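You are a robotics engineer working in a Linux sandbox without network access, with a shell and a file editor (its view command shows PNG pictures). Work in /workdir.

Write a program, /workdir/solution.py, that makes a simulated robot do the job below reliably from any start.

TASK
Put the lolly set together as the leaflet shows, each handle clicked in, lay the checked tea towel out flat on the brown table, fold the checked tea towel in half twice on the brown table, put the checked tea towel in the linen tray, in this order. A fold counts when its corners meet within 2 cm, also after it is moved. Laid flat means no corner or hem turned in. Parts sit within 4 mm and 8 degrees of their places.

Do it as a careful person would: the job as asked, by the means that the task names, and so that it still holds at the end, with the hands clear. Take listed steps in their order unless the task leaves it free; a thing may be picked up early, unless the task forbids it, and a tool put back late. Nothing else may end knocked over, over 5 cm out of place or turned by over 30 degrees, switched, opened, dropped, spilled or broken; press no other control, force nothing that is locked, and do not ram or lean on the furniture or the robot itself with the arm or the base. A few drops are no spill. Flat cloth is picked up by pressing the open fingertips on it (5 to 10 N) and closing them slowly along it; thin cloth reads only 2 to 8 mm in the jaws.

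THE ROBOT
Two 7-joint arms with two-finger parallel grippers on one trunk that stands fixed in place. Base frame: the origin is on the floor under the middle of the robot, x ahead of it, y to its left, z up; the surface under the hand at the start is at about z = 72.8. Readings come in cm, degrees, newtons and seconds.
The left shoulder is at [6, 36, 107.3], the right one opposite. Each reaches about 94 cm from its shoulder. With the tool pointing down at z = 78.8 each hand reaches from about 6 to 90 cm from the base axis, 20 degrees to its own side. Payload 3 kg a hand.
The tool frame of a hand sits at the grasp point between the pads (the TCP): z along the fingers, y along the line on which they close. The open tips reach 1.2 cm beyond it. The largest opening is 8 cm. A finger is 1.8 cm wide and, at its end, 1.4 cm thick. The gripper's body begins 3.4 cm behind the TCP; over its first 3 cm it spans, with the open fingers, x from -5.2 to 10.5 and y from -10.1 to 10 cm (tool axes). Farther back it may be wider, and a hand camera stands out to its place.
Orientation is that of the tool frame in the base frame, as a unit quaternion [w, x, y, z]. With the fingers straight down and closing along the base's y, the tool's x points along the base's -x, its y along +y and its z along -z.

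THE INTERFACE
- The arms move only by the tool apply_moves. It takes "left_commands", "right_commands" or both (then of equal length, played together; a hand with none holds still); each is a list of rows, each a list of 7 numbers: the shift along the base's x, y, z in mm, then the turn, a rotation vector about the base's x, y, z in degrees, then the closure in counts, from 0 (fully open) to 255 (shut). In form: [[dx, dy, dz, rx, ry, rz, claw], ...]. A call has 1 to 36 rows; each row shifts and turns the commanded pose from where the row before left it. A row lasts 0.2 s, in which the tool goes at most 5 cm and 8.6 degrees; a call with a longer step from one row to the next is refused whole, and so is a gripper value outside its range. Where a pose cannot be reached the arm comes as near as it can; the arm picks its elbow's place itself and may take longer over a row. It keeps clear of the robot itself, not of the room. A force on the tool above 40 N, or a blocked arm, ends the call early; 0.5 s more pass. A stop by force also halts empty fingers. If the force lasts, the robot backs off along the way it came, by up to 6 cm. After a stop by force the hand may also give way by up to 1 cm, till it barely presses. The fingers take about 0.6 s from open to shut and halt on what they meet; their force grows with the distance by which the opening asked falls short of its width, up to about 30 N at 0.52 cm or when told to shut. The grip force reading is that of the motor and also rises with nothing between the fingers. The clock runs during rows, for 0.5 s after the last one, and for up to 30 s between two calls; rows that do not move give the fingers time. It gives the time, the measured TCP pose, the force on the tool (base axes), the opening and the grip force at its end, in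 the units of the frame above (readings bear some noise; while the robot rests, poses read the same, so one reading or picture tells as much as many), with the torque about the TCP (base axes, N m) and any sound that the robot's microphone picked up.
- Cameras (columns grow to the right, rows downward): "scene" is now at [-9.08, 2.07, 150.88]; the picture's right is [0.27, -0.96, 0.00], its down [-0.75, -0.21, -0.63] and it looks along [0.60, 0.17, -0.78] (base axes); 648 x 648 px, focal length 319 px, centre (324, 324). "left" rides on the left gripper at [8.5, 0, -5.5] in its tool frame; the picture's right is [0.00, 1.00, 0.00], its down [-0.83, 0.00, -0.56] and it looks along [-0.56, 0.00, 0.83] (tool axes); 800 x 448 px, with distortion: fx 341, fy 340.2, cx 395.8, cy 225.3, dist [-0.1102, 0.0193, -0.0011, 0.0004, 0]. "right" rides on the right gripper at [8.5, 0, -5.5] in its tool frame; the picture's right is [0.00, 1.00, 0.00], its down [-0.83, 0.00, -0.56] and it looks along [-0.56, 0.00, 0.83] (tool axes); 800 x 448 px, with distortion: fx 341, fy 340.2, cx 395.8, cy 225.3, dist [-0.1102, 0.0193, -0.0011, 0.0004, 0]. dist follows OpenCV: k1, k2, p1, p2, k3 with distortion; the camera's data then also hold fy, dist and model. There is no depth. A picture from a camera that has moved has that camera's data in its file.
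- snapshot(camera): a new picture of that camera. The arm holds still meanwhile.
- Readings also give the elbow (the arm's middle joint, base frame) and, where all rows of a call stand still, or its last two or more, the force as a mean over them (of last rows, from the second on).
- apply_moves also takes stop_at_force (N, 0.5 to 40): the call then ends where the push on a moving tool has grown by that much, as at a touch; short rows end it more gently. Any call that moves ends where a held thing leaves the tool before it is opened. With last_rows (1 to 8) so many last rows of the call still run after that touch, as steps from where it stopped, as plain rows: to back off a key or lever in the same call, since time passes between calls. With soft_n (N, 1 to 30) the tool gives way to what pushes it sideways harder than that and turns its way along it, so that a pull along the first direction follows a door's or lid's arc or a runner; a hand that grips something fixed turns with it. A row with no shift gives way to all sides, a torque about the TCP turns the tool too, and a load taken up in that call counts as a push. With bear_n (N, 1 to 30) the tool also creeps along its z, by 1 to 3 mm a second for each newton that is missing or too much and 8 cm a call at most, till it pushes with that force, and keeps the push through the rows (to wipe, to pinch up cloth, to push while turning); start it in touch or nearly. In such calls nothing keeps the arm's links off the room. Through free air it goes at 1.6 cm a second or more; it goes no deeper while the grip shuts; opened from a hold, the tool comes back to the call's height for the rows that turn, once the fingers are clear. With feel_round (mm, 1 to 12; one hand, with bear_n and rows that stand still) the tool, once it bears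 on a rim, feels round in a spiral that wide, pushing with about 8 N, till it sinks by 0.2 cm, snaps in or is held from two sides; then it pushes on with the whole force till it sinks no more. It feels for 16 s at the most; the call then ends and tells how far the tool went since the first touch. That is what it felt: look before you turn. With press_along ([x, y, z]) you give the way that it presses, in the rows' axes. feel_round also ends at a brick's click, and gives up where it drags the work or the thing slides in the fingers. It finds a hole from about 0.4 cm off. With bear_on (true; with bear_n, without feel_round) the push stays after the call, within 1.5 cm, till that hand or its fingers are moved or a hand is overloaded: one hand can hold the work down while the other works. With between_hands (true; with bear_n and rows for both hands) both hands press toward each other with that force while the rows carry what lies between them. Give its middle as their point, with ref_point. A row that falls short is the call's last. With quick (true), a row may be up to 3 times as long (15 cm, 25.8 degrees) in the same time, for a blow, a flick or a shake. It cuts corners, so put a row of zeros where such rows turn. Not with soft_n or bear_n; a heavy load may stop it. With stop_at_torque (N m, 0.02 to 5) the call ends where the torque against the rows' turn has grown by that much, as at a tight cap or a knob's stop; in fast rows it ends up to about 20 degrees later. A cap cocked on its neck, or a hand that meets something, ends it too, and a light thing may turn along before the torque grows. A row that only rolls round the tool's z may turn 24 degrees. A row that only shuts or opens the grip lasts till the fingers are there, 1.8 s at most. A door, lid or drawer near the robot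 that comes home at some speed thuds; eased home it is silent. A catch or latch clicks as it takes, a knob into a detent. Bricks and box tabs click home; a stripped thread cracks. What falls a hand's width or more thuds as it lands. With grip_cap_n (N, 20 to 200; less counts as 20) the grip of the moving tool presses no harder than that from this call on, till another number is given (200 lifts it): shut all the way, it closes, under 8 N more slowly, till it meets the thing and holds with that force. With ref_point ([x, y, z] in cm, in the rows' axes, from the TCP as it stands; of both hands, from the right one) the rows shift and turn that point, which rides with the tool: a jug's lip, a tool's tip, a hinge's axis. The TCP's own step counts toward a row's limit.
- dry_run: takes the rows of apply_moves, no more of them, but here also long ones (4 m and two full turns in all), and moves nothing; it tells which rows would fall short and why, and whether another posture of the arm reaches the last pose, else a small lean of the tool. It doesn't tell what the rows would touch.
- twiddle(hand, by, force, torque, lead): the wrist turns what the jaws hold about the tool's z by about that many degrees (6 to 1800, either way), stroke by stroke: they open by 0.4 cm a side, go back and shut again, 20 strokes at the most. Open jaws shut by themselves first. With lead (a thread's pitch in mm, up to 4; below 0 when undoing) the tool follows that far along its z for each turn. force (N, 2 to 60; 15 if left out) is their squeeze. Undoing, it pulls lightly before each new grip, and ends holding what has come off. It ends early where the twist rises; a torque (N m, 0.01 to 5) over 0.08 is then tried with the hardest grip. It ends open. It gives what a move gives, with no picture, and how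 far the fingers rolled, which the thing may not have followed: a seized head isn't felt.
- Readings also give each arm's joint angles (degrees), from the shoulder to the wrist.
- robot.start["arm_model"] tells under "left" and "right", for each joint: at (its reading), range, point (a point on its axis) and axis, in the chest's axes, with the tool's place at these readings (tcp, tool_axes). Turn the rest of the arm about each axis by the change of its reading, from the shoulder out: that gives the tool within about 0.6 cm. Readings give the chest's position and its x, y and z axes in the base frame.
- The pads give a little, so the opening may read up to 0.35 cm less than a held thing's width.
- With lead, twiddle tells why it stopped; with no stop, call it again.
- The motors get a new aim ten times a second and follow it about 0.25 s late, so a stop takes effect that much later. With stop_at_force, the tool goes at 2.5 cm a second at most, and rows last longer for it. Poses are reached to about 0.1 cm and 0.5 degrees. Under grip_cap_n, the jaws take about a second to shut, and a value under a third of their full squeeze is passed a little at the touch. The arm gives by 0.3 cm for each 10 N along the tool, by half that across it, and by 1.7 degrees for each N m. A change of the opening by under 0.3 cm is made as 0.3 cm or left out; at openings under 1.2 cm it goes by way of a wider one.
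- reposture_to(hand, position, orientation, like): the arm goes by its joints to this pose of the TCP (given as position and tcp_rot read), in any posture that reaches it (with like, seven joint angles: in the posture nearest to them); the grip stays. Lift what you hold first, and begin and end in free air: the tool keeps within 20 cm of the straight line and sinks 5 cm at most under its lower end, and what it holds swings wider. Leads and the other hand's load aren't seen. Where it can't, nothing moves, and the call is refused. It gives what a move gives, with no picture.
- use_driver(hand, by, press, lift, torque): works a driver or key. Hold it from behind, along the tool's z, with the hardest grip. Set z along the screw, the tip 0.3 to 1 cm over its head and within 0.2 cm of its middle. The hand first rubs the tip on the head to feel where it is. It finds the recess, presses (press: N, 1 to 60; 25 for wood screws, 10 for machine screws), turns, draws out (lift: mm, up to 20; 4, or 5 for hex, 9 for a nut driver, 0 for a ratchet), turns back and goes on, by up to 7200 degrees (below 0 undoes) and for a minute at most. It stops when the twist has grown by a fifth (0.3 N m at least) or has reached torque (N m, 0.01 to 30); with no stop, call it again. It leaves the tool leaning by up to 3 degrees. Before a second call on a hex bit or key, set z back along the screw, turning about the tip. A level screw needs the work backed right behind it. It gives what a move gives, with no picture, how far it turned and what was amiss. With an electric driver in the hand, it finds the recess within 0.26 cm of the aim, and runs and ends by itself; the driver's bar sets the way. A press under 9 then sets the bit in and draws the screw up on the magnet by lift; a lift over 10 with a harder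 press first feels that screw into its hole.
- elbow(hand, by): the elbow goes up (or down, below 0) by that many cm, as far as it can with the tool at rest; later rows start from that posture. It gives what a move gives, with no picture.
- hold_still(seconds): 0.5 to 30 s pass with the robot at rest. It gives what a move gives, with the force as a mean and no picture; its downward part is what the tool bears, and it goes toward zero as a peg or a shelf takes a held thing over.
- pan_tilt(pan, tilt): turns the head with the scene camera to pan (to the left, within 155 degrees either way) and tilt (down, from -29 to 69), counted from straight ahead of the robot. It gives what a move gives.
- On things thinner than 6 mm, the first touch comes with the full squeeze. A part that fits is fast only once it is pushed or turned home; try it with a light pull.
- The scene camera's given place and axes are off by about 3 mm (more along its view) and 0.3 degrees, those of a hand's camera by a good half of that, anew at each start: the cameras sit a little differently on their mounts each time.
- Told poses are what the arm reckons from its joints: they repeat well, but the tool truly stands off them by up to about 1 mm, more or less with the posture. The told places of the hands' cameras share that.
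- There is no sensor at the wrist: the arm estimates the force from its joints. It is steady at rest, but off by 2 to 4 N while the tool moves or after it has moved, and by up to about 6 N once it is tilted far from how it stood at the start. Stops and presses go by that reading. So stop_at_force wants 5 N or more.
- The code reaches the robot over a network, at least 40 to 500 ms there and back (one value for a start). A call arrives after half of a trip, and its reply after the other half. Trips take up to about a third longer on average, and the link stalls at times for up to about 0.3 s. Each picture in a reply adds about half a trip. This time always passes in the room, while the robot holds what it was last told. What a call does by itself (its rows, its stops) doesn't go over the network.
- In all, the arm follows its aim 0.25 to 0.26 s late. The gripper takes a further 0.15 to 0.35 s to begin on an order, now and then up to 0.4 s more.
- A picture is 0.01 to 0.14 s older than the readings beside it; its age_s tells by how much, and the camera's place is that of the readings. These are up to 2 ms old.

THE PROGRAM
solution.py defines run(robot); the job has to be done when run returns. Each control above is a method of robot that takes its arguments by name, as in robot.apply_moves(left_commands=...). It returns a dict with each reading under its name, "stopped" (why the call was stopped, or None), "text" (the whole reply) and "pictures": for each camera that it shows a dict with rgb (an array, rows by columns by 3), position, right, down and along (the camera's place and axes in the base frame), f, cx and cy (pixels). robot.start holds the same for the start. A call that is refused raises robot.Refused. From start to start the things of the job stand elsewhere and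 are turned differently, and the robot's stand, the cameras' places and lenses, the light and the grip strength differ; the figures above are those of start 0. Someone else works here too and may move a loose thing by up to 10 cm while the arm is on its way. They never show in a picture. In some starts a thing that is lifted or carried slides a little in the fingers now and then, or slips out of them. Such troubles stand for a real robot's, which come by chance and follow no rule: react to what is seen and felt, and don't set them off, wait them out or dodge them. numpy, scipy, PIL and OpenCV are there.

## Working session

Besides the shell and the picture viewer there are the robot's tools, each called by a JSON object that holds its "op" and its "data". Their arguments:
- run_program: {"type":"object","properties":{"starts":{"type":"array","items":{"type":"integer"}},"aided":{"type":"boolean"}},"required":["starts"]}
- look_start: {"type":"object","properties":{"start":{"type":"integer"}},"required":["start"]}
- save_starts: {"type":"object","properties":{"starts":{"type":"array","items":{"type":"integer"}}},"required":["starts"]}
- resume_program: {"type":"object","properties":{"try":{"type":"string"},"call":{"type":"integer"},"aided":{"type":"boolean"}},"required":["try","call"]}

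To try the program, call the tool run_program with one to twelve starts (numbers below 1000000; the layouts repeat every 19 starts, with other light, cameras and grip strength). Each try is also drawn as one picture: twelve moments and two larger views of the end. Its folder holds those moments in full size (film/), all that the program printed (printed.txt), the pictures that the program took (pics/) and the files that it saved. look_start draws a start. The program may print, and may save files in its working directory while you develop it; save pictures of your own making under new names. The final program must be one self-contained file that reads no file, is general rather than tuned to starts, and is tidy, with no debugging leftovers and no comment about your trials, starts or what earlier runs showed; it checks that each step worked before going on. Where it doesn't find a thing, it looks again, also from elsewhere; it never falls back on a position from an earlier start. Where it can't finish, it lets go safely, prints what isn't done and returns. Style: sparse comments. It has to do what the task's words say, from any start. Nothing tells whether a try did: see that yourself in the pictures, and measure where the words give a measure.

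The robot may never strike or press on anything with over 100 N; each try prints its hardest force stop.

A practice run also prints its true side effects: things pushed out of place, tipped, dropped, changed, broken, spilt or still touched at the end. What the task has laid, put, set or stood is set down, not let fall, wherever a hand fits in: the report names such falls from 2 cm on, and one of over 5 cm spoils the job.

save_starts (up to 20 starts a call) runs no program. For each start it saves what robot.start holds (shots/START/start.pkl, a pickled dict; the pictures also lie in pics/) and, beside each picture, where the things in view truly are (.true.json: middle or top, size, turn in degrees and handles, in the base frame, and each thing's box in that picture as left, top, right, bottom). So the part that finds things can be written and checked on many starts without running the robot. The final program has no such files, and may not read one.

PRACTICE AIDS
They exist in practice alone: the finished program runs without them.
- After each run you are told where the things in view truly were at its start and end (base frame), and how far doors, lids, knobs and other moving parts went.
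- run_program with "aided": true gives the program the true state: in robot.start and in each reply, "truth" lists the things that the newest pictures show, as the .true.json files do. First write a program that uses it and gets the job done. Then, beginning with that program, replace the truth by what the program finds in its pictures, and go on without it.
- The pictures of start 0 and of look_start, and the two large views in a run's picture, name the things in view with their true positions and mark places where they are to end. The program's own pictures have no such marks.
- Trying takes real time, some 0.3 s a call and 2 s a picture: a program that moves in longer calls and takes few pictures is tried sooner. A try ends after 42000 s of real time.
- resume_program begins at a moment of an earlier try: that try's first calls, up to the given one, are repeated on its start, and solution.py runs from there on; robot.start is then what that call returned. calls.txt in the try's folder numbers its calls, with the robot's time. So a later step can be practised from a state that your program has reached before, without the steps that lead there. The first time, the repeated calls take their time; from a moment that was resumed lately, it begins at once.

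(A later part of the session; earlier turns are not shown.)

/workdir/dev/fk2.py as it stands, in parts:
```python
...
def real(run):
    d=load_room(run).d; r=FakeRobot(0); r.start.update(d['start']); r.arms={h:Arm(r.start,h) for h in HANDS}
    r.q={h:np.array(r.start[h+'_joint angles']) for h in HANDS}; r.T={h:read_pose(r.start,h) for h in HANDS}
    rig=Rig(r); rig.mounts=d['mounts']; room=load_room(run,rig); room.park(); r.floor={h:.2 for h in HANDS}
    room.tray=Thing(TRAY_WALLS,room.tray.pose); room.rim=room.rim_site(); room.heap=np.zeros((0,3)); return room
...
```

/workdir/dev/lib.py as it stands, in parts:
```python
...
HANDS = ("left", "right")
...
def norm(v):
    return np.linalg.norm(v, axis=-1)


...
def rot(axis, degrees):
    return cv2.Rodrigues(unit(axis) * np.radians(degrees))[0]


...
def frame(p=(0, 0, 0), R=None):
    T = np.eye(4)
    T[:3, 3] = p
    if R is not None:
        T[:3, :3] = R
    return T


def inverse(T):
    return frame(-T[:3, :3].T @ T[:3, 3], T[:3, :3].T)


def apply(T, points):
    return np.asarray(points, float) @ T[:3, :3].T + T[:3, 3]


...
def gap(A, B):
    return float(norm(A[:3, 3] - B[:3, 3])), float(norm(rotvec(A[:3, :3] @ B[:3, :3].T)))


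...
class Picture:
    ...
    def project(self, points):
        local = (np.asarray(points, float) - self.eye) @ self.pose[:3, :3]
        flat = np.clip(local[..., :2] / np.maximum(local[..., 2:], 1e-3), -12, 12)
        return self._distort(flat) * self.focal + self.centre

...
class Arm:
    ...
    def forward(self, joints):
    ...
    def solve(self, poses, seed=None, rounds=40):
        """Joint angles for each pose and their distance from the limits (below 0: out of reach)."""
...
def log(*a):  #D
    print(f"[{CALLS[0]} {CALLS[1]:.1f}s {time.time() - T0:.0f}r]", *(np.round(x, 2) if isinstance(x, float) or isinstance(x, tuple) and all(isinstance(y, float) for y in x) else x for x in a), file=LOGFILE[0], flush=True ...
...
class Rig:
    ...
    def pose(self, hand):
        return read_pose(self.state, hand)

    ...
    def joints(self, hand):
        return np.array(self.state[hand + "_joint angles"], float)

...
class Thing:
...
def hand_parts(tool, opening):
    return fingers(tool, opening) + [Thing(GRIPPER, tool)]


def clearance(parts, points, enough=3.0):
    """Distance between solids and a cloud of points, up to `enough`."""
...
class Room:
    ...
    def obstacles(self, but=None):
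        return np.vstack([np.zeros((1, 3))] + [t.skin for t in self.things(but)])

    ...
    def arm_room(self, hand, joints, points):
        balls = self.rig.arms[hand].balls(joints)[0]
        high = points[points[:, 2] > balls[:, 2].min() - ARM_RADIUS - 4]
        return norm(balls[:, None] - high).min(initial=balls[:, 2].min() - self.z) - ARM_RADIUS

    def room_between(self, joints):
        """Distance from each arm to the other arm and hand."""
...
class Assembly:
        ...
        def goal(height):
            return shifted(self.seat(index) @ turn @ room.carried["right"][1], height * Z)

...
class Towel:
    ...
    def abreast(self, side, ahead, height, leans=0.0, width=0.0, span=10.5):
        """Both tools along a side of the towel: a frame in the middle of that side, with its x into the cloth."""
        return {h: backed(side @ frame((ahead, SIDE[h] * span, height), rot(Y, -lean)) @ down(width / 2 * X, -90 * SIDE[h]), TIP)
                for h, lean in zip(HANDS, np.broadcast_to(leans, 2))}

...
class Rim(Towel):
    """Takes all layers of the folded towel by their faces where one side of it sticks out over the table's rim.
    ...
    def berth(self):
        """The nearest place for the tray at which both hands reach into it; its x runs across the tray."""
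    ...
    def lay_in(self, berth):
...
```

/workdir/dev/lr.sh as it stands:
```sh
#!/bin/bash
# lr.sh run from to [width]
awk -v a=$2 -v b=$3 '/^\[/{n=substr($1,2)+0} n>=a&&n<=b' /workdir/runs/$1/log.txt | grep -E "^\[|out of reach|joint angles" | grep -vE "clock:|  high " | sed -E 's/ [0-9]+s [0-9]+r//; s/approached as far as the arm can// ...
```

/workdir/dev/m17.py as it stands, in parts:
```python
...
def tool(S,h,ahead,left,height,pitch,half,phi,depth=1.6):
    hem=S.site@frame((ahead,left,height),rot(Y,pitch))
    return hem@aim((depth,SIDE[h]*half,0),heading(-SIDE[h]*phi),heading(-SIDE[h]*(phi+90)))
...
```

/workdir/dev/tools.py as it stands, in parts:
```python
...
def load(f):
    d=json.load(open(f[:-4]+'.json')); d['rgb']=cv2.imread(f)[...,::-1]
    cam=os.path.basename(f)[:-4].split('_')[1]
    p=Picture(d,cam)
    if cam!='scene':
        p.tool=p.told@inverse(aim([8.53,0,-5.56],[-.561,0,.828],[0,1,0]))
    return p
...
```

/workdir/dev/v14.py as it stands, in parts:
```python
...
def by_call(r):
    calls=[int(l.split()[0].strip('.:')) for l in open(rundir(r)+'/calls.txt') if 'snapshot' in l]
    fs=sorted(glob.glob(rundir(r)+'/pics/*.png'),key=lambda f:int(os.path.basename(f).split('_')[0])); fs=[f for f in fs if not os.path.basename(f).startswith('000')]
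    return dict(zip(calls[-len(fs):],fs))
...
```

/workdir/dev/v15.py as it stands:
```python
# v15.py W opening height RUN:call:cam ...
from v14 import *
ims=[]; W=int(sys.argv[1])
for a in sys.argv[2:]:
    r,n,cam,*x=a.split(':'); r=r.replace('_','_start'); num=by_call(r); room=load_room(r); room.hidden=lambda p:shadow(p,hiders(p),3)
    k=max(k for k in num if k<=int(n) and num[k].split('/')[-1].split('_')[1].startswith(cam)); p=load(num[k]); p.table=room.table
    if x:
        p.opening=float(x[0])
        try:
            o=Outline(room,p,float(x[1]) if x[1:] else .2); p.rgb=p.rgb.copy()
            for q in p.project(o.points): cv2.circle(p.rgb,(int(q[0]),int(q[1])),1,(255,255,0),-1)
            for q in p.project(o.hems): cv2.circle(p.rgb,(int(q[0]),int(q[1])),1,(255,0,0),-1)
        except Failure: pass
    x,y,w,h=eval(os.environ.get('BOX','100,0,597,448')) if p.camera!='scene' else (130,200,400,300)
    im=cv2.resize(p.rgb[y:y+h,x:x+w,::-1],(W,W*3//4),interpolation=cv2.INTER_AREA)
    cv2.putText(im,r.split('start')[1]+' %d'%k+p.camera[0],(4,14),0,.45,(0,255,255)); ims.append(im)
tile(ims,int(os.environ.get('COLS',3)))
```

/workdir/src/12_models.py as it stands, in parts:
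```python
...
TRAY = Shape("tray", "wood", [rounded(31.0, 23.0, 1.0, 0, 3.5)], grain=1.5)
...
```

View /workdir/dev/a.png

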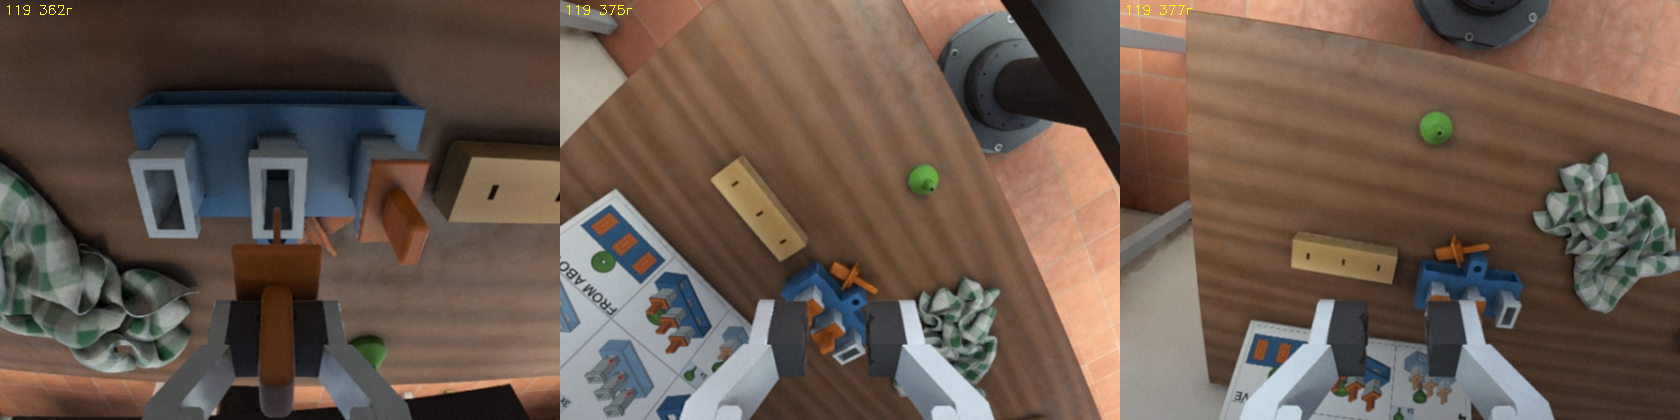

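```bash
cd /workdir && dev/lr.sh 123_start106 560 712 215 | grep -v posture; echo; dev/lr.sh 123_start124 712 745 260 | grep -v posture; grep -B22 -m1 "TROUBLE a hand did not" runs/123_start124/log.txt | grep -E "position|joint|reach|elbow" | cut -c1-300
```

```text
[564 1122.1s 2177r] SHEET 1.01 sides [51.53 35.49 51.33 35.78] at [-1.15  2.2 ] | -17.7,28.3,0.6 16.5,26.0,0.5 16.0,-24.1,0.1 -18.5,-22.9,1.6 1.0 tcp
[571 1138.6s 2190r] measured 17.6,26.5 15.7,-24.5 -19.4,-23.6 -17.8,28.5 sides [51.07 35.19 52.07 35.41] lacks [0.9  0.2  0.58 0.2 ] | -17.7,28.3,0.6 16.5,26.0,0.5 16.0,-24.1,0.1 -18.5,-22.9,1.6 1.0 tcp
[571 1138.6s 2190r] FLAWS 0.6 0.2 0.3 0.1 / 0.3 0.2 0.7 0.0
[571 1138.6s 2217r] fold options [0.4  0.54 0.59 0.64 0.75 0.91 0.77 0.76 1.1  0.98 0.92 0.9  2.73 2.8  2.9  2.9  2.98 3.   3.02 3.16 3.16 3.24 3.5  3.61]
[571 1138.6s 2217r] place [10.3  -3.83] -59
[579 1193.6s 2302r] pinch left right w [5.9 5.9] touch [0.18 0.21] lean [(0, 0), (0, 0)] [0.3, 0.27]
[582 1203.7s 2342r] up 1 -22.2,15.1,3.3 7.5,33.4,4.1 9.1,33.0,3.5 -20.2,14.2,3.4 03:2.2(2.1,-0.9,0.1) 12:1.7(1.6,-0.4,-0.6) [0.3, 0.27]
[596 1236.6s 2404r] measured 26.5,3.1 -4.0,-15.1 -17.2,7.2 13.9,25.0 sides [35.53 25.92 35.87 25.32] lacks [-0.62  0.15  0.23  0.34] | -17.1,7.1,0.6 13.6,23.9,0.7 14.3,24.8,0.2 -14.0,6.4,0.1 0.51 tcp
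[596 1236.6s 2404r] FOLD1 [ 0.25  0.79 -0.21] [0.17 0.55] | -17.1,7.1,0.6 13.6,23.9,0.7 14.3,24.8,0.2 -14.0,6.4,0.1 03:3.1(3.0,-0.7,-0.5) 12:1.2(0.7,0.9,-0.5) [5.97, 6.02]
[599 1240.6s 2408r] below [-17.14   7.05  -3.96 -15.27] | -17.1,7.1,0.6 13.6,23.9,0.7 14.3,24.8,0.2 -14.0,6.4,0.1 03:3.1(3.0,-0.7,-0.5) 12:1.2(0.7,0.9,-0.5) [0.0, 0.0]
[602 1249.0s 2425r] pressed 0.28 | -17.1,7.1,0.6 13.6,23.9,0.7 14.3,24.8,0.2 -14.0,6.4,0.1 03:3.1(3.0,-0.7,-0.5) 12:1.2(0.7,0.9,-0.5) [0.0, 0.0]
[605 1253.1s 2431r] SMOOTHED -17.1,7.1,0.6 13.6,23.9,0.7 14.3,24.8,0.2 -14.0,6.4,0.1 03:3.1(3.0,-0.7,-0.5) 12:1.2(0.7,0.9,-0.5) [0.0, 0.0]
[612 1270.0s 2503r] at rim -22.9,9.4,-0.7 11.6,9.8,0.7 12.6,10.2,0.3 -20.7,7.5,-0.1 03:3.0(2.2,-1.9,0.6) 12:1.2(1.0,0.4,-0.4) [0.0, 0.0]
[619 1283.2s 2512r]   round [  14. -117.   37.] [  11. -140.   28.]
[622 1289.1s 2519r] under 40 40 -22.9,9.4,-0.7 11.6,9.8,0.7 12.6,10.2,0.3 -20.7,7.5,-0.1 03:3.0(2.2,-1.9,0.6) 12:1.2(1.0,0.4,-0.4) [7.97, 7.99]
[626 1295.8s 2548r] shut -22.9,8.3,3.4 11.1,9.5,0.7 12.1,9.9,0.3 -21.2,7.2,1.2 03:3.1(1.8,-1.1,-2.2) 12:1.2(1.0,0.4,-0.4) [0.3, 0.27]
[635 1318.6s 2656r] below [-16.64  10.63 -17.47 -14.98] | -7.4,8.7,13.6 -15.1,10.5,1.0 -16.4,10.2,1.0 -6.3,7.5,11.1 03:3.0(1.1,-1.2,-2.5) 12:1.3(-1.3,-0.3,0.0) [0.3, 0.27]
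[638 1322.5s 2677r] below [-16.39  10.81 -17.22 -14.79] | -13.5,9.4,7.7 -15.2,10.5,1.0 -16.4,10.2,1.0 -12.4,8.3,5.1 max 7.3 [0.3, 0.27]
[642 1326.2s 2697r] down -14.7,9.6,4.8 -15.1,10.4,1.0 -16.4,10.2,1.1 -13.6,8.5,2.2 max 4.1 [0.3, 0.27]
[644 1333.3s 2720r] let go -14.7,9.6,4.8 -15.1,10.4,1.0 -16.4,10.2,1.1 -13.6,8.5,2.2 max 4.1 [4.0, 4.0]
[646 1333.3s 2722r] PACKET [18.78 18.65] 26.4 3.1 | -16.1,10.2,2.6 -15.3,10.8,0.5 -16.4,10.3,0.3 -15.3,8.9,0.4 max 2.7 [4.0, 4.0]
[650 1336.5s 2726r] below [-16.75  10.98 -17.46 -15.1 ] | -16.1,10.2,2.6 -15.3,10.8,0.5 -16.4,10.3,0.3 -15.3,8.9,0.4 max 2.7 [0.0, 0.0]
[653 1344.6s 2746r] pressed 0.50 | -16.1,10.2,2.6 -15.3,10.8,0.5 -16.4,10.3,0.3 -15.3,8.9,0.4 max 2.7 [0.0, 0.0]
[656 1348.8s 2752r] SMOOTHED -16.5,10.6,1.1 -15.4,10.8,0.3 -16.3,10.3,0.2 -14.9,8.7,0.4 max 2.6 [0.0, 0.0]
[663 1362.5s 2814r] at rim -22.8,9.1,0.8 -21.7,9.3,0.3 -22.6,8.8,0.1 -21.0,7.3,0.4 max 2.5 [0.0, 0.0]
[668 1373.2s 2822r] tray [51.86 59.49 73.32] -12.85 0.98 [([52.0, 59.4, 73.9], -103.0), (None, -103.0)]
[668 1373.2s 2825r] berth 1.01 [32. 12.] 20
[669 1373.2s 2828r] FOLD2 -22.8,9.1,0.8 -21.7,9.3,0.3 -22.6,8.8,0.1 -21.0,7.3,0.4 max 2.5 [0.0, 0.0]
[672 1384.6s 2835r] wall [ 0.  11.2  3.2] 0.59 23.6
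[674 1394.3s 2848r] slid [1.1 0.9 1.7] 0.59 None
[678 1399.7s 2853r] tray [61.83 23.68 73.32] -56.59 0.95 [([62.0, 23.6, 73.9], -147.0), (None, -147.0)]
[688 1419.1s 2866r]   round [  13. -117.   37.] [   8. -141.   28.]
[691 1425.0s 2874r] under 40 40 -22.8,9.1,0.8 -21.7,9.3,0.3 -22.6,8.8,0.1 -21.0,7.3,0.4 max 2.5 [7.97, 7.99]
[695 1431.7s 2910r] shut -22.3,8.8,3.1 -21.8,9.1,1.6 -22.4,8.3,2.5 -21.4,7.0,1.3 max 2.7 [0.65, 0.46]
[703 1449.4s 3026r] inside 15.5,24.0,17.6 16.3,24.6,16.3 15.8,23.6,17.2 17.5,22.8,16.1 max 2.8 [0.46, 0.43]
[706 1455.8s 3072r] down 1.7,18.8,4.9 1.9,19.2,3.4 1.9,18.4,4.6 2.9,17.4,3.0 max 2.7 [0.49, 0.43]
[708 1462.8s 3096r] let go 1.7,18.8,4.9 1.9,19.2,3.4 1.9,18.4,4.6 2.9,17.4,3.0 max 2.7 [4.05, 4.0]
[710 1462.8s 3098r] PACKET [18.78 18.47] 26.3 0.7 | -0.6,18.2,1.9 -0.1,18.6,1.0 -0.7,17.8,0.9 1.5,17.0,1.0 max 2.6 [4.05, 4.0]

[713 1684.4s 3449r] at rim -23.5,-0.2,-1.2 11.5,0.6,0.0 11.5,1.8,0.3 -23.4,0.2,-1.0 03:0.4(0.1,0.4,0.2) 12:1.3(0.0,1.2,0.3) [0.0, 0.0]
[721 1701.0s 3459r]   round [  11. -140.   38.] [   1. -128.   24.]
[724 1707.4s 3467r] under 40 40 -23.5,-0.2,-1.2 11.5,0.6,0.0 11.5,1.8,0.3 -23.4,0.2,-1.0 03:0.4(0.1,0.4,0.2) 12:1.3(0.0,1.2,0.3) [7.99, 7.99]
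[728 1715.0s 3488r] shut -23.6,-0.7,2.6 10.8,0.5,0.0 10.8,1.6,0.4 -23.6,-0.3,2.8 03:0.5(0.0,0.4,0.2) 12:1.1(-0.0,1.0,0.4) [0.3, 0.3]
[737 1739.2s 3567r] below [-18.    1.6 -19.  -24.4] | -8.3,-0.6,12.7 -17.8,0.4,0.9 -18.0,1.6,0.0 -8.3,-0.1,12.7 03:0.5(0.0,0.5,0.0) 12:1.5(-0.2,1.2,-0.9) [0.27, 0.27]
[740 1743.9s 3585r] below [-17.99   1.76 -18.74 -24.36] | -14.6,0.5,6.7 -17.8,0.4,0.9 -18.0,1.6,0.0 -14.5,0.9,6.7 max 7.6 [0.27, 0.27]
left_joint angles: [64.1, 34.7, -35.6, 166.8, -1.0, -32.5, -39.6]
left hand out of reach, : row 1 (row 1: joint 6 at its end ; short by 1.3 cm and 1.0 degrees)
right_joint angles: [72.7, 41.7, -30.1, 124.8, -57.5, -4.6, 7.6]
[744 1748.3s 3602r] TROUBLE a hand did not get to its goal -15.5,0.5,5.1 -17.9,0.4,0.9 -18.1,1.6,0.0 -15.3,1.1,5.1 0.26 tcp [-14.4  -0.8   2.8] [-15.6 -21.7   1.6]
left_joint angles: [64.1, 34.7, -35.6, 166.8, -1.0, -32.5, -39.6]
left_elbow: [20.59, 17.01, 129.49]
left hand out of reach, approached as far as the arm can: row 1 (row 1: joint 6 at its end (1 is at the shoulder); short by 1.3 cm and 1.0 degrees)
right_position: [44.6, 5.54, 74.79]
right_joint angles: [72.7, 41.7, -30.1, 124.8, -57.5, -4.6, 7.6]
right_elbow: [17.79, -12.11, 126.19]
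left joints allow a turn about the tool's z of: [170.0, -170.0]
right joints allow a turn about the tool's z of: [230.0, -230.0]
chest position: [-0.0, 0.01, 107.31]
```

```bash
cd /workdir && dev/lr.sh 123_start48 686 726 330 | grep -v "^.*posture"; echo; dev/lr.sh 123_start92 636 679 220 | grep -v posture
```

```text
[688 1716.9s 3423r] tray [51.63 74.58 73.9 ] 30.14 1.0 [([51.7, 74.7, 74.5], -60.0), (None, -60.0)]
[688 1716.9s 3426r] berth 1.57 [36. -0.] 20
[689 1716.9s 3429r] FOLD2 -24.9,-0.9,0.2 -24.4,0.2,0.1 -24.5,0.5,1.0 -24.0,0.2,0.0 max 1.7 [0.0, 0.0]
[692 1733.1s 3437r] wall [ -0.  -11.2   3.2] 0.58 42.1
[694 1744.3s 3451r] slid [ 0.3  0.3 -0.8] 0.58 None
[698 1751.7s 3456r] tray [71.   24.45 73.86] 84.65 0.97 [([71.0, 24.6, 74.5], -5.0), (None, -5.0)]
[703 1767.1s 3465r]   round [   9. -144.   34.] [   0. -123.   23.]
[706 1773.8s 3472r] under 40 40 -24.9,-0.9,0.2 -24.4,0.2,0.2 -24.5,0.5,1.0 -24.0,0.2,0.0 max 1.7 [7.99, 7.99]
[710 1782.2s 3493r] shut -24.7,-1.3,2.3 -24.5,-0.3,2.3 -24.6,0.0,2.6 -24.0,-0.2,1.5 max 1.5 [0.49, 0.54]
[717 1801.4s 3573r] inside 25.7,-3.1,16.9 26.1,-2.2,16.9 26.1,-1.9,17.1 26.8,-2.3,16.1 max 1.6 [0.4, 0.41]
[722 1811.7s 3623r] down 11.4,1.6,4.1 11.8,2.6,4.0 11.8,2.8,4.3 12.0,2.5,3.1 max 1.5 [0.47, 0.49]
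[724 1813.6s 3634r] TROUBLE a move was stopped: stopped in row 3 (right hand): the force on the tool passed its limit at 40 N (the readings are from after the stop); the commanded pose is now the measured one 16.3,-15.2,3.7 16.7,-14.5,4.2 17.0,-14.3,4.8 17.3,-14.0,2.5 0.25 tcp

[637 1387.2s 2584r] measured 12.7,14.0 0.3,-19.1 -23.3,-10.4 -10.5,23.9 sides [35.3  25.18 36.6  25.23] lacks [-0.84 -0.24  0.1   0.86] | -23.4,-10.4,0.6 -10.6,23.0,0.4 -9.2,23.7,0.1 -22.8,-9.4,0.4 0.51 tcp
[637 1387.2s 2584r] FOLD1 [-0.05  1.28 -0.45] [0.17 0.85] | -23.4,-10.4,0.6 -10.6,23.0,0.4 -9.2,23.7,0.1 -22.8,-9.4,0.4 03:1.2(0.6,1.0,-0.2) 12:1.5(1.3,0.6,-0.3) [6.02, 6.02]
[637 1387.2s 2584r] LEANS [-20, 0]
[641 1393.4s 2590r] below [-23.33 -10.42   0.63 -19.02] | -23.4,-10.4,0.6 -10.6,23.0,0.4 -9.2,23.7,0.1 -22.8,-9.4,0.4 03:1.2(0.6,1.0,-0.2) 12:1.5(1.3,0.6,-0.3) [0.0, 0.0]
[644 1401.7s 2608r] pressed 0.82 | -23.4,-10.4,0.6 -10.6,23.0,0.4 -9.2,23.7,0.1 -22.8,-9.4,0.4 03:1.2(0.6,1.0,-0.2) 12:1.5(1.3,0.6,-0.3) [0.0, 0.0]
[647 1405.7s 2614r] SMOOTHED -23.4,-10.4,0.6 -10.6,23.0,0.4 -9.2,23.7,0.1 -22.8,-9.4,0.3 03:1.2(0.6,1.0,-0.3) 12:1.5(1.3,0.6,-0.3) [0.0, 0.0]
[655 1425.5s 2692r] at rim -27.4,5.1,-5.1 4.4,6.2,0.4 5.6,5.2,0.1 -26.7,5.2,-3.6 03:1.7(0.7,0.2,1.5) 12:1.6(1.2,-1.0,-0.3) [0.0, 0.0]
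[661 1438.0s 2705r]   round [  12. -158.   19.] [ -10. -111.   28.]
[664 1444.0s 2719r] under 40 40 -27.6,3.7,-4.4 4.1,6.2,0.3 5.6,5.2,0.1 -26.3,2.9,-3.7 03:1.7(1.3,-0.9,0.7) 12:1.9(1.5,-1.0,-0.2) [7.98, 8.0]
[668 1451.0s 2750r] shut -27.0,3.2,-1.6 2.7,6.3,0.3 4.7,5.1,0.1 -26.1,3.3,-1.0 03:1.1(0.9,0.1,0.6) 12:2.3(1.9,-1.2,-0.2) [0.35, 0.29]
[678 1474.1s 2877r] TROUBLE a corner of the towel is not where it should be -12.3,1.1,8.7 -15.0,8.4,0.1 -17.1,7.7,0.2 -11.8,0.9,9.1 0.27 tcp [-10.6   1.6  10.5] [-13.9 -19.2  10.5]
```

```bash
cd /workdir/dev && python3 v15.py 620 123_106:599:l 123_106:612:l 123_106:626:l 123_106:646:l 123_106:656:l 123_106:710:l; sed -n '/^72[0-4] /p' ../runs/123_start48/calls.txt | cut -c1-300
```

```text
720 1810.3 s apply_moves
721 1811.7 s apply_moves
722 1812.0 s snapshot
723 1813.6 s apply_moves
724 1814.3 s snapshot
```

View /workdir/dev/a.png

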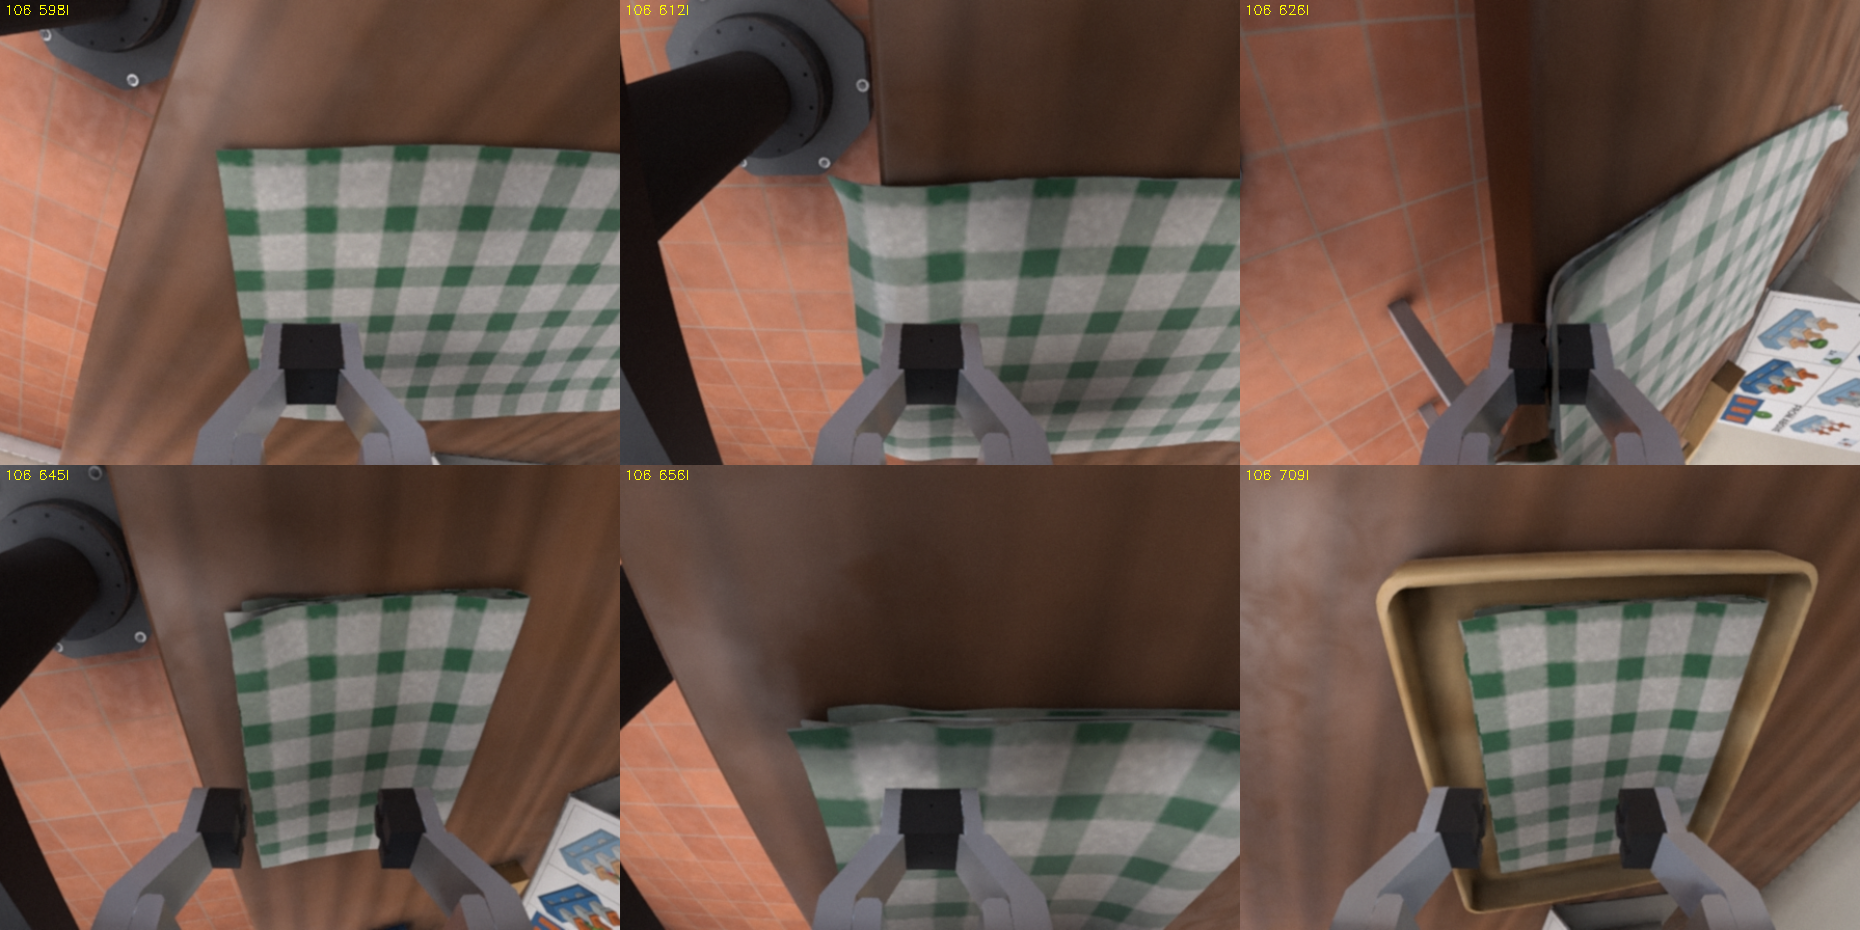

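```bash
cd /workdir/dev && cat > t51.py <<'EOF'
import sys,re,glob,numpy as np
def cs(s):
    m=re.findall(r'(-?[\d.]+),(-?[\d.]+),(-?[\d.]+)(?![\d.]*\))',s.split('|')[-1]); return np.array(m[:4],float)
for r in sys.argv[1:]:
  for d in sorted(glob.glob(f'/workdir/runs/{r}_start*')):
    row=None
    for l in open(d+'/log.txt'):
        m=re.match(r'\[(\d+) \S+ (\d+)r\]\s+(.*)',l)
        if not m: continue
        n,t,s=m.groups(); w=s.split()
        if w[0]=='SHEET': flat=cs(s)
        elif w[0]=='FOLD1':
            c=cs(s)
            if len(c)<4 or len(flat)<4: continue
            up=[0,1] if c[0,2]+c[1,2]>c[2,2]+c[3,2] else [3,2]; lo=[3-k for k in up]
            o=np.argsort(c[up,0]); up=np.array(up)[o]; lo=np.array(lo)[o]
            row='%s c%s up z %s lo z %s F1 %s'%(d.split('/')[-1].replace('start',''),n,flat[up,2],flat[lo,2],np.linalg.norm(c[up]-c[lo],axis=1).round(1))
        elif w[0]=='PACKET' and row:
            c=cs(s); D=c[:,None]-c
            if len(c)==4: row+=' | P %.1f/%.1f z%.1f'%(np.linalg.norm(D,axis=2).max(),np.linalg.norm(D[...,:2],axis=2).max(),np.ptp(c[:,2]))
        elif w[0] in('TROUBLE','SUCCESS') and row: print(row); row=None
EOF
python3 t51.py 112 113 114 115 116 117 118 119 123
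```

```text
114_20 c660 up z [0.1 0.1] lo z [0.8 0.5] F1 [3.1 1.1]
114_20 c822 up z [0.1 0.6] lo z [0.1 0.1] F1 [0.6 2.3]
114_21 c450 up z [0.1 0.1] lo z [1.  0.1] F1 [0.7 1.1]
114_21 c626 up z [0.1 0.1] lo z [1.3 1. ] F1 [0.6 1. ]
114_23 c477 up z [0. 0.] lo z [0. 0.] F1 [0.6 0.8]
114_23 c642 up z [0. 0.] lo z [0.  0.2] F1 [0.2 0.5]
114_25 c850 up z [0.2 0. ] lo z [1.1 0.1] F1 [1.4 2. ]
114_26 c804 up z [1.6 0.1] lo z [1.4 1.6] F1 [2.3 3.6] | P 2.3/2.1 z1.9 | P 2.0/1.4 z1.7
114_37 c810 up z [0.3 0.1] lo z [1.4 1.8] F1 [0.7 2.6]
114_38 c656 up z [0.6 0.2] lo z [1.2 0.1] F1 [1.8 3.3]
114_38 c834 up z [0.6 1.1] lo z [0.1 0.5] F1 [0.9 1.9]
114_47 c764 up z [0. 0.] lo z [0.4 0. ] F1 [1.5 2.1] | P 3.1/2.9 z1.3 | P 3.5/3.4 z0.8
115_39 c521 up z [1.3 0.1] lo z [0.1 0.1] F1 [1.7 1.6] | P 2.1/0.9 z2.1
115_40 c802 up z [0.2 0.7] lo z [1.4 0.1] F1 [1.  0.7]
115_42 c445 up z [0.  0.3] lo z [0.  0.1] F1 [1.  0.7] | P 1.1/1.1 z0.5 | P 1.1/1.1 z0.4
115_42 c719 up z [0.  0.4] lo z [0. 1.] F1 [0.7 0.8] | P 1.7/0.7 z1.7 | P 1.8/0.7 z1.8
115_43 c469 up z [0.  0.2] lo z [0.9 0.4] F1 [1.7 3.1]
115_43 c590 up z [0.5 0.2] lo z [0.2 0.5] F1 [0.9 2.1] | P 2.2/2.2 z0.3 | P 2.3/2.3 z0.5
115_43 c835 up z [1.6 0.4] lo z [0.  0.4] F1 [1.4 3. ]
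115_50 c553 up z [0.1 0.1] lo z [0.8 0.1] F1 [0.9 1.5]
115_52 c460 up z [0.1 0.1] lo z [0.1 0.1] F1 [2.  1.5]
115_52 c630 up z [0.1 0.3] lo z [1.  0.2] F1 [1.4 1.9]
115_57 c733 up z [0.1 0.1] lo z [0.1 0.1] F1 [1.1 1.3]
117_58 c553 up z [-0. -0.] lo z [0.1 1.1] F1 [0.8 1.1] | P 1.2/1.2 z1.0 | P 1.2/1.1 z1.0
117_58 c968 up z [ 0.1 -0. ] lo z [-0.   1.2] F1 [0.7 0.8] | P 1.1/0.8 z0.9 | P 1.0/0.8 z0.8
117_60 c956 up z [0.1 0.8] lo z [0.2 0.1] F1 [2.9 2.2]
117_60 c1119 up z [0.8 0.4] lo z [0.1 1.5] F1 [2.4 1.9]
117_61 c514 up z [0.1 0.1] lo z [0.9 0.1] F1 [0.5 0.5] | P 0.8/0.7 z0.5 | P 0.9/0.8 z0.4
117_63 c741 up z [0.1 0.4] lo z [0.2 0.1] F1 [0.8 1.4] | P 1.6/1.6 z0.8 | P 2.2/2.2 z0.5
117_64 c546 up z [0.  0.6] lo z [0.7 0.1] F1 [0.7 0.7] | P 1.1/1.1 z0.4 | P 1.1/1.1 z0.4
117_65 c510 up z [0.5 1.2] lo z [0.2 0.5] F1 [0.7 2.2]
117_65 c711 up z [0.2 0. ] lo z [0.2 0. ] F1 [1.9 5.7]
117_69 c565 up z [0.5 0. ] lo z [0.  0.6] F1 [1.1 1.1] | P 1.9/1.6 z1.3 | P 1.9/1.7 z0.8
117_72 c670 up z [0.1 0.4] lo z [0.3 1.2] F1 [0.6 0.7] | P 1.3/1.2 z0.7 | P 1.0/0.9 z0.5
117_72 c1056 up z [0.2 0.5] lo z [0.7 0.1] F1 [1.1 1.6]
117_73 c634 up z [0.1 0.3] lo z [0.3 0.7] F1 [0.8 1.2] | P 0.9/0.9 z0.5 | P 2.2/2.1 z0.5
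117_74 c632 up z [0.  0.9] lo z [0.  0.2] F1 [0.5 1.4] | P 1.3/1.2 z0.7 | P 1.5/1.4 z0.8
117_75 c551 up z [0.6 0.1] lo z [0.3 0.1] F1 [0.5 0.7] | P 1.3/0.7 z1.2 | P 1.0/0.8 z0.9
118_76 c502 up z [1.2 0.1] lo z [0.1 0.1] F1 [1.  1.1] | P 1.7/1.3 z1.5 | P 1.9/1.1 z1.8
118_79 c620 up z [1.4 0.2] lo z [0.6 0.6] F1 [1.4 1.5] | P 1.7/1.3 z1.4 | P 1.4/1.1 z1.1
118_80 c643 up z [1.7 0.6] lo z [0.5 0.2] F1 [1.4 0.9] | P 1.9/0.9 z1.8
118_84 c537 up z [0.1 0.1] lo z [0.2 0.4] F1 [0.4 1. ] | P 1.3/1.3 z0.5 | P 0.7/0.7 z0.5
118_85 c565 up z [0.2 0. ] lo z [0. 0.] F1 [0.6 0.5]
118_85 c819 up z [0. 0.] lo z [0.1 0.2] F1 [0.8 0.7] | P 2.0/1.6 z1.5 | P 1.5/1.4 z0.8
118_86 c835 up z [0.7 0.1] lo z [0.2 0.1] F1 [1.7 1.2]
118_87 c621 up z [0.7 0.6] lo z [0.4 0.4] F1 [0.9 1.4] | P 1.6/1.6 z1.1 | P 2.1/2.1 z0.8
118_89 c535 up z [0.1 0.7] lo z [0.1 0.1] F1 [0.5 1.3] | P 1.3/1.3 z0.3 | P 1.4/1.4 z0.5
118_90 c805 up z [2.3 0. ] lo z [0.1 0. ] F1 [3.2 1. ] | P 2.6/1.9 z1.9 | P 3.1/1.4 z2.9
119_101 c560 up z [0.  0.3] lo z [0.  0.7] F1 [1.3 1.5] | P 1.8/1.7 z0.7 | P 1.6/1.6 z0.9
119_101 c981 up z [0.  0.3] lo z [0.  0.1] F1 [3.2 1.8]
119_103 c539 up z [0.2 0. ] lo z [0.5 0.2] F1 [2.  3.1]
119_103 c773 up z [0. 1.] lo z [0.5 1.5] F1 [0.4 1.5] | P 1.4/1.4 z0.7 | P 1.2/1.1 z0.8
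119_104 c493 up z [0.6 0.2] lo z [0.2 0.2] F1 [1.4 1. ] | P 1.3/1.3 z0.8
119_104 c795 up z [0.5 0.2] lo z [0.2 0.3] F1 [1.1 0.7] | P 1.3/1.3 z0.7 | P 1.2/1.2 z0.8
119_81 c682 up z [0. 0.] lo z [0. 0.] F1 [1.3 0.7] | P 1.3/1.3 z0.3
119_92 c649 up z [0.1 0.1] lo z [-0.2  0.2] F1 [1.1 1.8]
119_92 c885 up z [-0.6  0.1] lo z [1.  0.4] F1 [0.6 0.9]
119_92 c1111 up z [-0.9  0.2] lo z [0.9 0.6] F1 [0.3 0.8]
119_93 c685 up z [0.8 0.3] lo z [0.9 0.5] F1 [1.2 1.1] | P 1.7/1.4 z1.4 | P 1.5/1.4 z1.1
119_94 c596 up z [0.1 0.3] lo z [0.6 0.3] F1 [0.4 0.6] | P 1.1/1.1 z0.6 | P 1.0/0.9 z0.6
119_95 c658 up z [0.  0.2] lo z [0.  0.2] F1 [0.7 1. ] | P 1.3/1.2 z0.5 | P 1.0/1.0 z0.4
119_96 c597 up z [0.2 0.4] lo z [0. 0.] F1 [0.5 1.5] | P 1.9/1.8 z0.8 | P 2.3/2.3 z0.3
119_97 c529 up z [0.1 0.1] lo z [0.2 0.1] F1 [0.6 0.9] | P 1.7/0.9 z1.5 | P 1.6/1.0 z1.3
119_98 c708 up z [0.1 0.2] lo z [0.1 0.4] F1 [0.5 0.8] | P 1.3/1.2 z0.9 | P 1.8/1.7 z0.4
123_106 c596 up z [0.6 0.5] lo z [1.6 0.1] F1 [3.2 1.2] | P 2.7/1.9 z2.3 | P 2.6/2.4 z1.0
123_107 c623 up z [1.5 0.1] lo z [0.6 0.1] F1 [1.9 1. ] | P 2.1/1.3 z1.7 | P 2.0/1.2 z1.6
123_108 c646 up z [1.3 0.2] lo z [0.  0.1] F1 [1.1 0.7] | P 2.2/1.1 z1.9 | P 2.0/1.1 z1.8
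123_109 c733 up z [0. 0.] lo z [0.2 0.6] F1 [0.7 0.9] | P 1.1/0.8 z0.9 | P 0.9/0.7 z0.6
123_110 c575 up z [0.7 0.4] lo z [0.1 0.1] F1 [0.9 0.9] | P 1.5/0.9 z1.4 | P 1.7/0.9 z1.5
123_118 c527 up z [0.1 0.1] lo z [0.5 0.3] F1 [0.6 0.6] | P 0.9/0.8 z0.7 | P 0.8/0.7 z0.5
123_120 c567 up z [0.3 0. ] lo z [0. 0.] F1 [0.6 1.1] | P 1.2/1.1 z1.0 | P 1.6/1.3 z1.2
123_121 c527 up z [0.  0.1] lo z [0.1 0.5] F1 [0.5 1.1] | P 1.4/1.4 z0.7 | P 1.4/1.2 z0.8
123_124 c695 up z [0.  0.2] lo z [1.  0.8] F1 [0.6 1.4]
123_124 c956 up z [0.  0.1] lo z [0.6 0.9] F1 [1.8 0.9]
123_48 c612 up z [0.5 0. ] lo z [0.7 0. ] F1 [0.9 0.8] | P 1.7/1.5 z1.1
123_92 c637 up z [-0.1  0.2] lo z [0.2 0.2] F1 [1.2 1.6]
123_92 c909 up z [0.7 0.1] lo z [0.8 0.4] F1 [1.8 3.9]
```

```bash
cd /workdir/dev && python3 v15.py 620 123_48:717:l 123_48:722:l 123_48:724:s; grep -E "^\[7(1|2)[0-9] " ../runs/123_start48/log.txt | grep -E "posture|SWUNG|DIRECT" | cut -c1-200; ls ../runs/123_start48/ ../runs/123_start48/film | head -30; python3 - <<'EOF'
from v14 import *
num=by_call('123_start48'); import json
print(num[722]); print(open(num[722].replace('.png','.json')).read()[:600])
EOF
```

```text
../runs/123_start48/:
calls.txt
film
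film.png
log.txt
notes.pkl
pics
printed.txt
room252.pkl
room26.pkl
room314.pkl
room360.pkl
room362.pkl
solution.py

../runs/123_start48/film:
00_0s.png
01_167s.png
02_778s.png
03_1122s.png
04_1448s.png
05_1812s.png
06_1991s.png
07_2157s.png
08_2380s.png
09_2463s.png
10_2513s.png
11_2706s.png
/workdir/runs/123_start48/pics/780_left.png
{"position": [65.6, 44.05, 82.41], "right": [0.9209, -0.0879, 0.3796], "down": [-0.2917, -0.8014, 0.5222], "along": [0.2583, -0.5916, -0.7637], "f": 341.0, "cx": 395.8, "cy": 225.3, "fy": 340.2, "dist": [-0.1102, 0.0193, -0.0011, 0.0004, 0], "model": "radial", "age_s": 0.034}
```

View /workdir/dev/a.png

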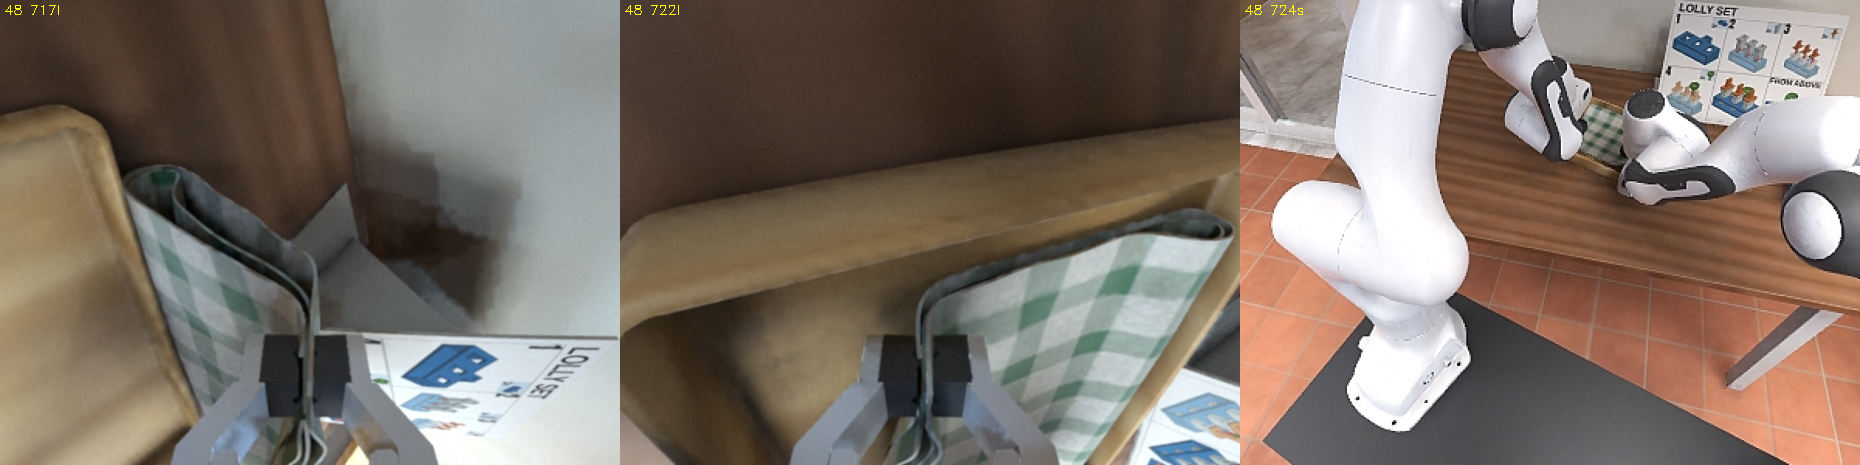

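```bash
cd /workdir/dev && sed -n '/^71[0-9] /p' ../runs/123_start48/calls.txt | tr '\n' ';'; cat > t52.py <<'EOF'
from m27 import *
Rim.check_packet=lambda *a:None
lib.log=lambda *a: print(*a) if a[0]=='berth' or 'SWUNG' in a[0] or 'posture' in a[0] else 0
fo=Rim.follow
def follow(self,side,*stops,**k):
    try: fo(self,side,*stops,**k)
    finally: print(stops[-1],*(self.rig.joints(h).round().astype(int) for h in HANDS),*(round(self.room.arm_room(h,self.rig.joints(h),self.room.obstacles()),1) for h in HANDS),round(self.room.room_between({h:self.rig.joints(h) for h in HANDS}),1),*(round(clearance(hand_parts(self.rig.pose(h),self.rig.asked[h]),self.room.obstacles(),9),1) for h in HANDS))
Rim.follow=follow
room=real('123_start48'); R=Rim(room); rig=room.rig
b=R.berth(); room.tray.pose=frame((71,24.45,73.86),rot(Z,84.65)); R.lay_in(b)
EOF
python3 t52.py | tail -12; python3 - <<'EOF'
import cv2
im=cv2.imread('/workdir/runs/123_start48/film/05_1812s.png'); print(im.shape); cv2.imwrite('/workdir/dev/a.png',im)
EOF
```

```text
710 1782.6 s snapshot;711 1783.2 s snapshot;712 1788.3 s apply_moves;713 1791.4 s apply_moves;714 1795.2 s apply_moves;715 1798.1 s hold_still;716 1801.4 s apply_moves;717 1801.8 s snapshot;718 1806.7 s apply_moves;719 1809.0 s apply_moves;(4, 8, 40, 8.0) [   1   -4   15  163 -131   23   66] [ 61  23 -16 127 -99  16  40] 18.3 18.3 7.0 9 9
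(-0.45, 3, 40, 8.0, 15.5) [   1    2   14  170 -147   33   82] [  60   24  -14  134 -121   19   63] 13.3 13.3 16.5 9 9
(-0.45, -3.0, 40, 8.0, 15.5) [   1   19   13  166 -151   45   87] [  58   33  -11  129 -128   23   73] 7.3 7.3 14.1 9 9
(-0.45, -3.0, 40, 8.0) [   5   20   18  162 -141   45   84] [  62   36  -10  124 -117   22   66] 7.3 7.3 5.8 9 9
(-0.3, 0.4, 40, 8.0) [   5   11   18  164 -138   38   81] [  62   30  -12  127 -113   21   60] 10.7 10.7 7.0 9 9
(14, 21, 40) [  -8  -15   12  158 -102    8   26] [ 55  16 -14 123 -70  16   5] 26.4 26.4 7.0 9 9
(14, 22, 22) [ -1   5   5 137 -11  17 -72] [ 38  32   3  93 -23  39 -37] 26.4 26.4 7.0 9 9
(19.5, 21, 48) [ -7  36   6 106 -17 -10 -81] [ 43  63 -14  51 -36  37 -20] 21.8 24.3 7.0 9 9
(19.5, 15.5, 48) [ -4  42   3 105 -16 -15 -81] [ 43  69 -15  48 -36  34 -17] 16.3 19.1 7.0 6.0 6.0
(6, 4.2, 22) [ -8  37   6 121 -18   0 -81] [ 41  60  -1  71 -27  36 -24] 14.0 15.0 7.0 1.8 1.8
(3.6, 1.9, 22) [ -6  38   3 124 -19  -5 -81] [ 43  59  -2  76 -28  33 -20] 11.7 12.7 7.0 0.6 0.6
(1, 11.9, 10, 4) [-16  24  16 123 -12  25 -87] [ 36  51   8  73 -17  51 -33] 24.1 24.1 6.4 7.5 7.5
(400, 640, 3)
```

View /workdir/dev/a.png

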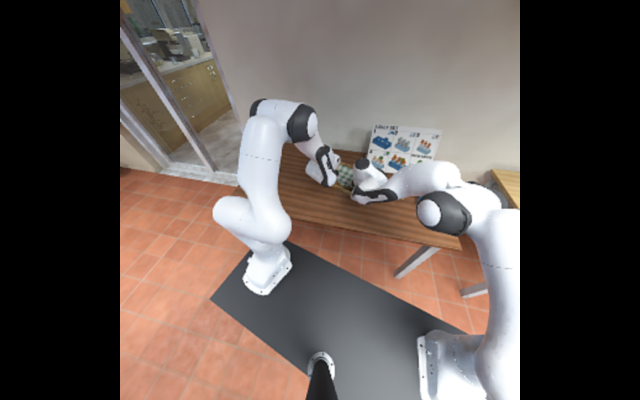

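```bash
cd /workdir/dev && ls ../runs/123_start48/pics | grep -E "^78[01]"; grep -n "^GRIPPER" -A3 ../src/12_models.py | cut -c1-250; cat > t53.py <<'EOF'
from v14 import *
from fk2 import *
num=by_call('123_start48'); room=real('123_start48'); R=Rim(room)
tray=Thing(TRAY,frame((71,24.45,73.86),rot(Z,84.65))); side=tray.pose@frame(R=rot(Z,-90))@R.IN_TRAY
p=load(num[722]); tool=p.told@inverse(room.rig.mounts['left']); goal=R.abreast(side,3.6,1.9,22)
print(gap(tool,goal['left']),tool[:3,3]-goal['left'][:3,3])
s=load(num[724]); im=cv2.resize(s.rgb[:,:,::-1],None,fx=7,fy=7,interpolation=cv2.INTER_CUBIC)
for h in HANDS:
    q=room.rig.arms[h].solve(goal[h])[0][0]
    for b in room.rig.arms[h].forward(q[None])[2][0]: cv2.circle(im,tuple((7*s.project(b[None])[0]+3).astype(int).tolist()),6,(0,0,255),-1)
    cv2.circle(im,tuple((7*s.project(goal[h][None,:3,3])[0]+3).astype(int).tolist()),6,(255,0,0),-1)
for b in apply(tray.pose,TRAY.corners): cv2.circle(im,tuple((7*s.project(b[None])[0]+3).astype(int).tolist()),2,(0,255,0),-1)
cv2.imwrite('a.png',im[7*220:7*350,7*290:7*500])
EOF
python3 t53.py
```

```text
780_left.json
780_left.png
50:GRIPPER = Shape("gripper", "pale",
51-                [taper((-3.4, 3.9, 20.0), (-5.0, 4.2, 20.5), (-10.0, 4.8, 20.2)),
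52-                 box((-5.2, -1.8, -7.6), (-2.0, 1.8, -4.5)),
53-                 Hull([(x, y, z) for y in (-1.1, 1.1) for x, z in ((7.6, -6.1), (9.35, -4.9), (10.6, -6.7), (8.8, -7.9))]),
(0.3439992727726696, 0.43783021388128146) [ 0.06 -0.1   0.32]
```

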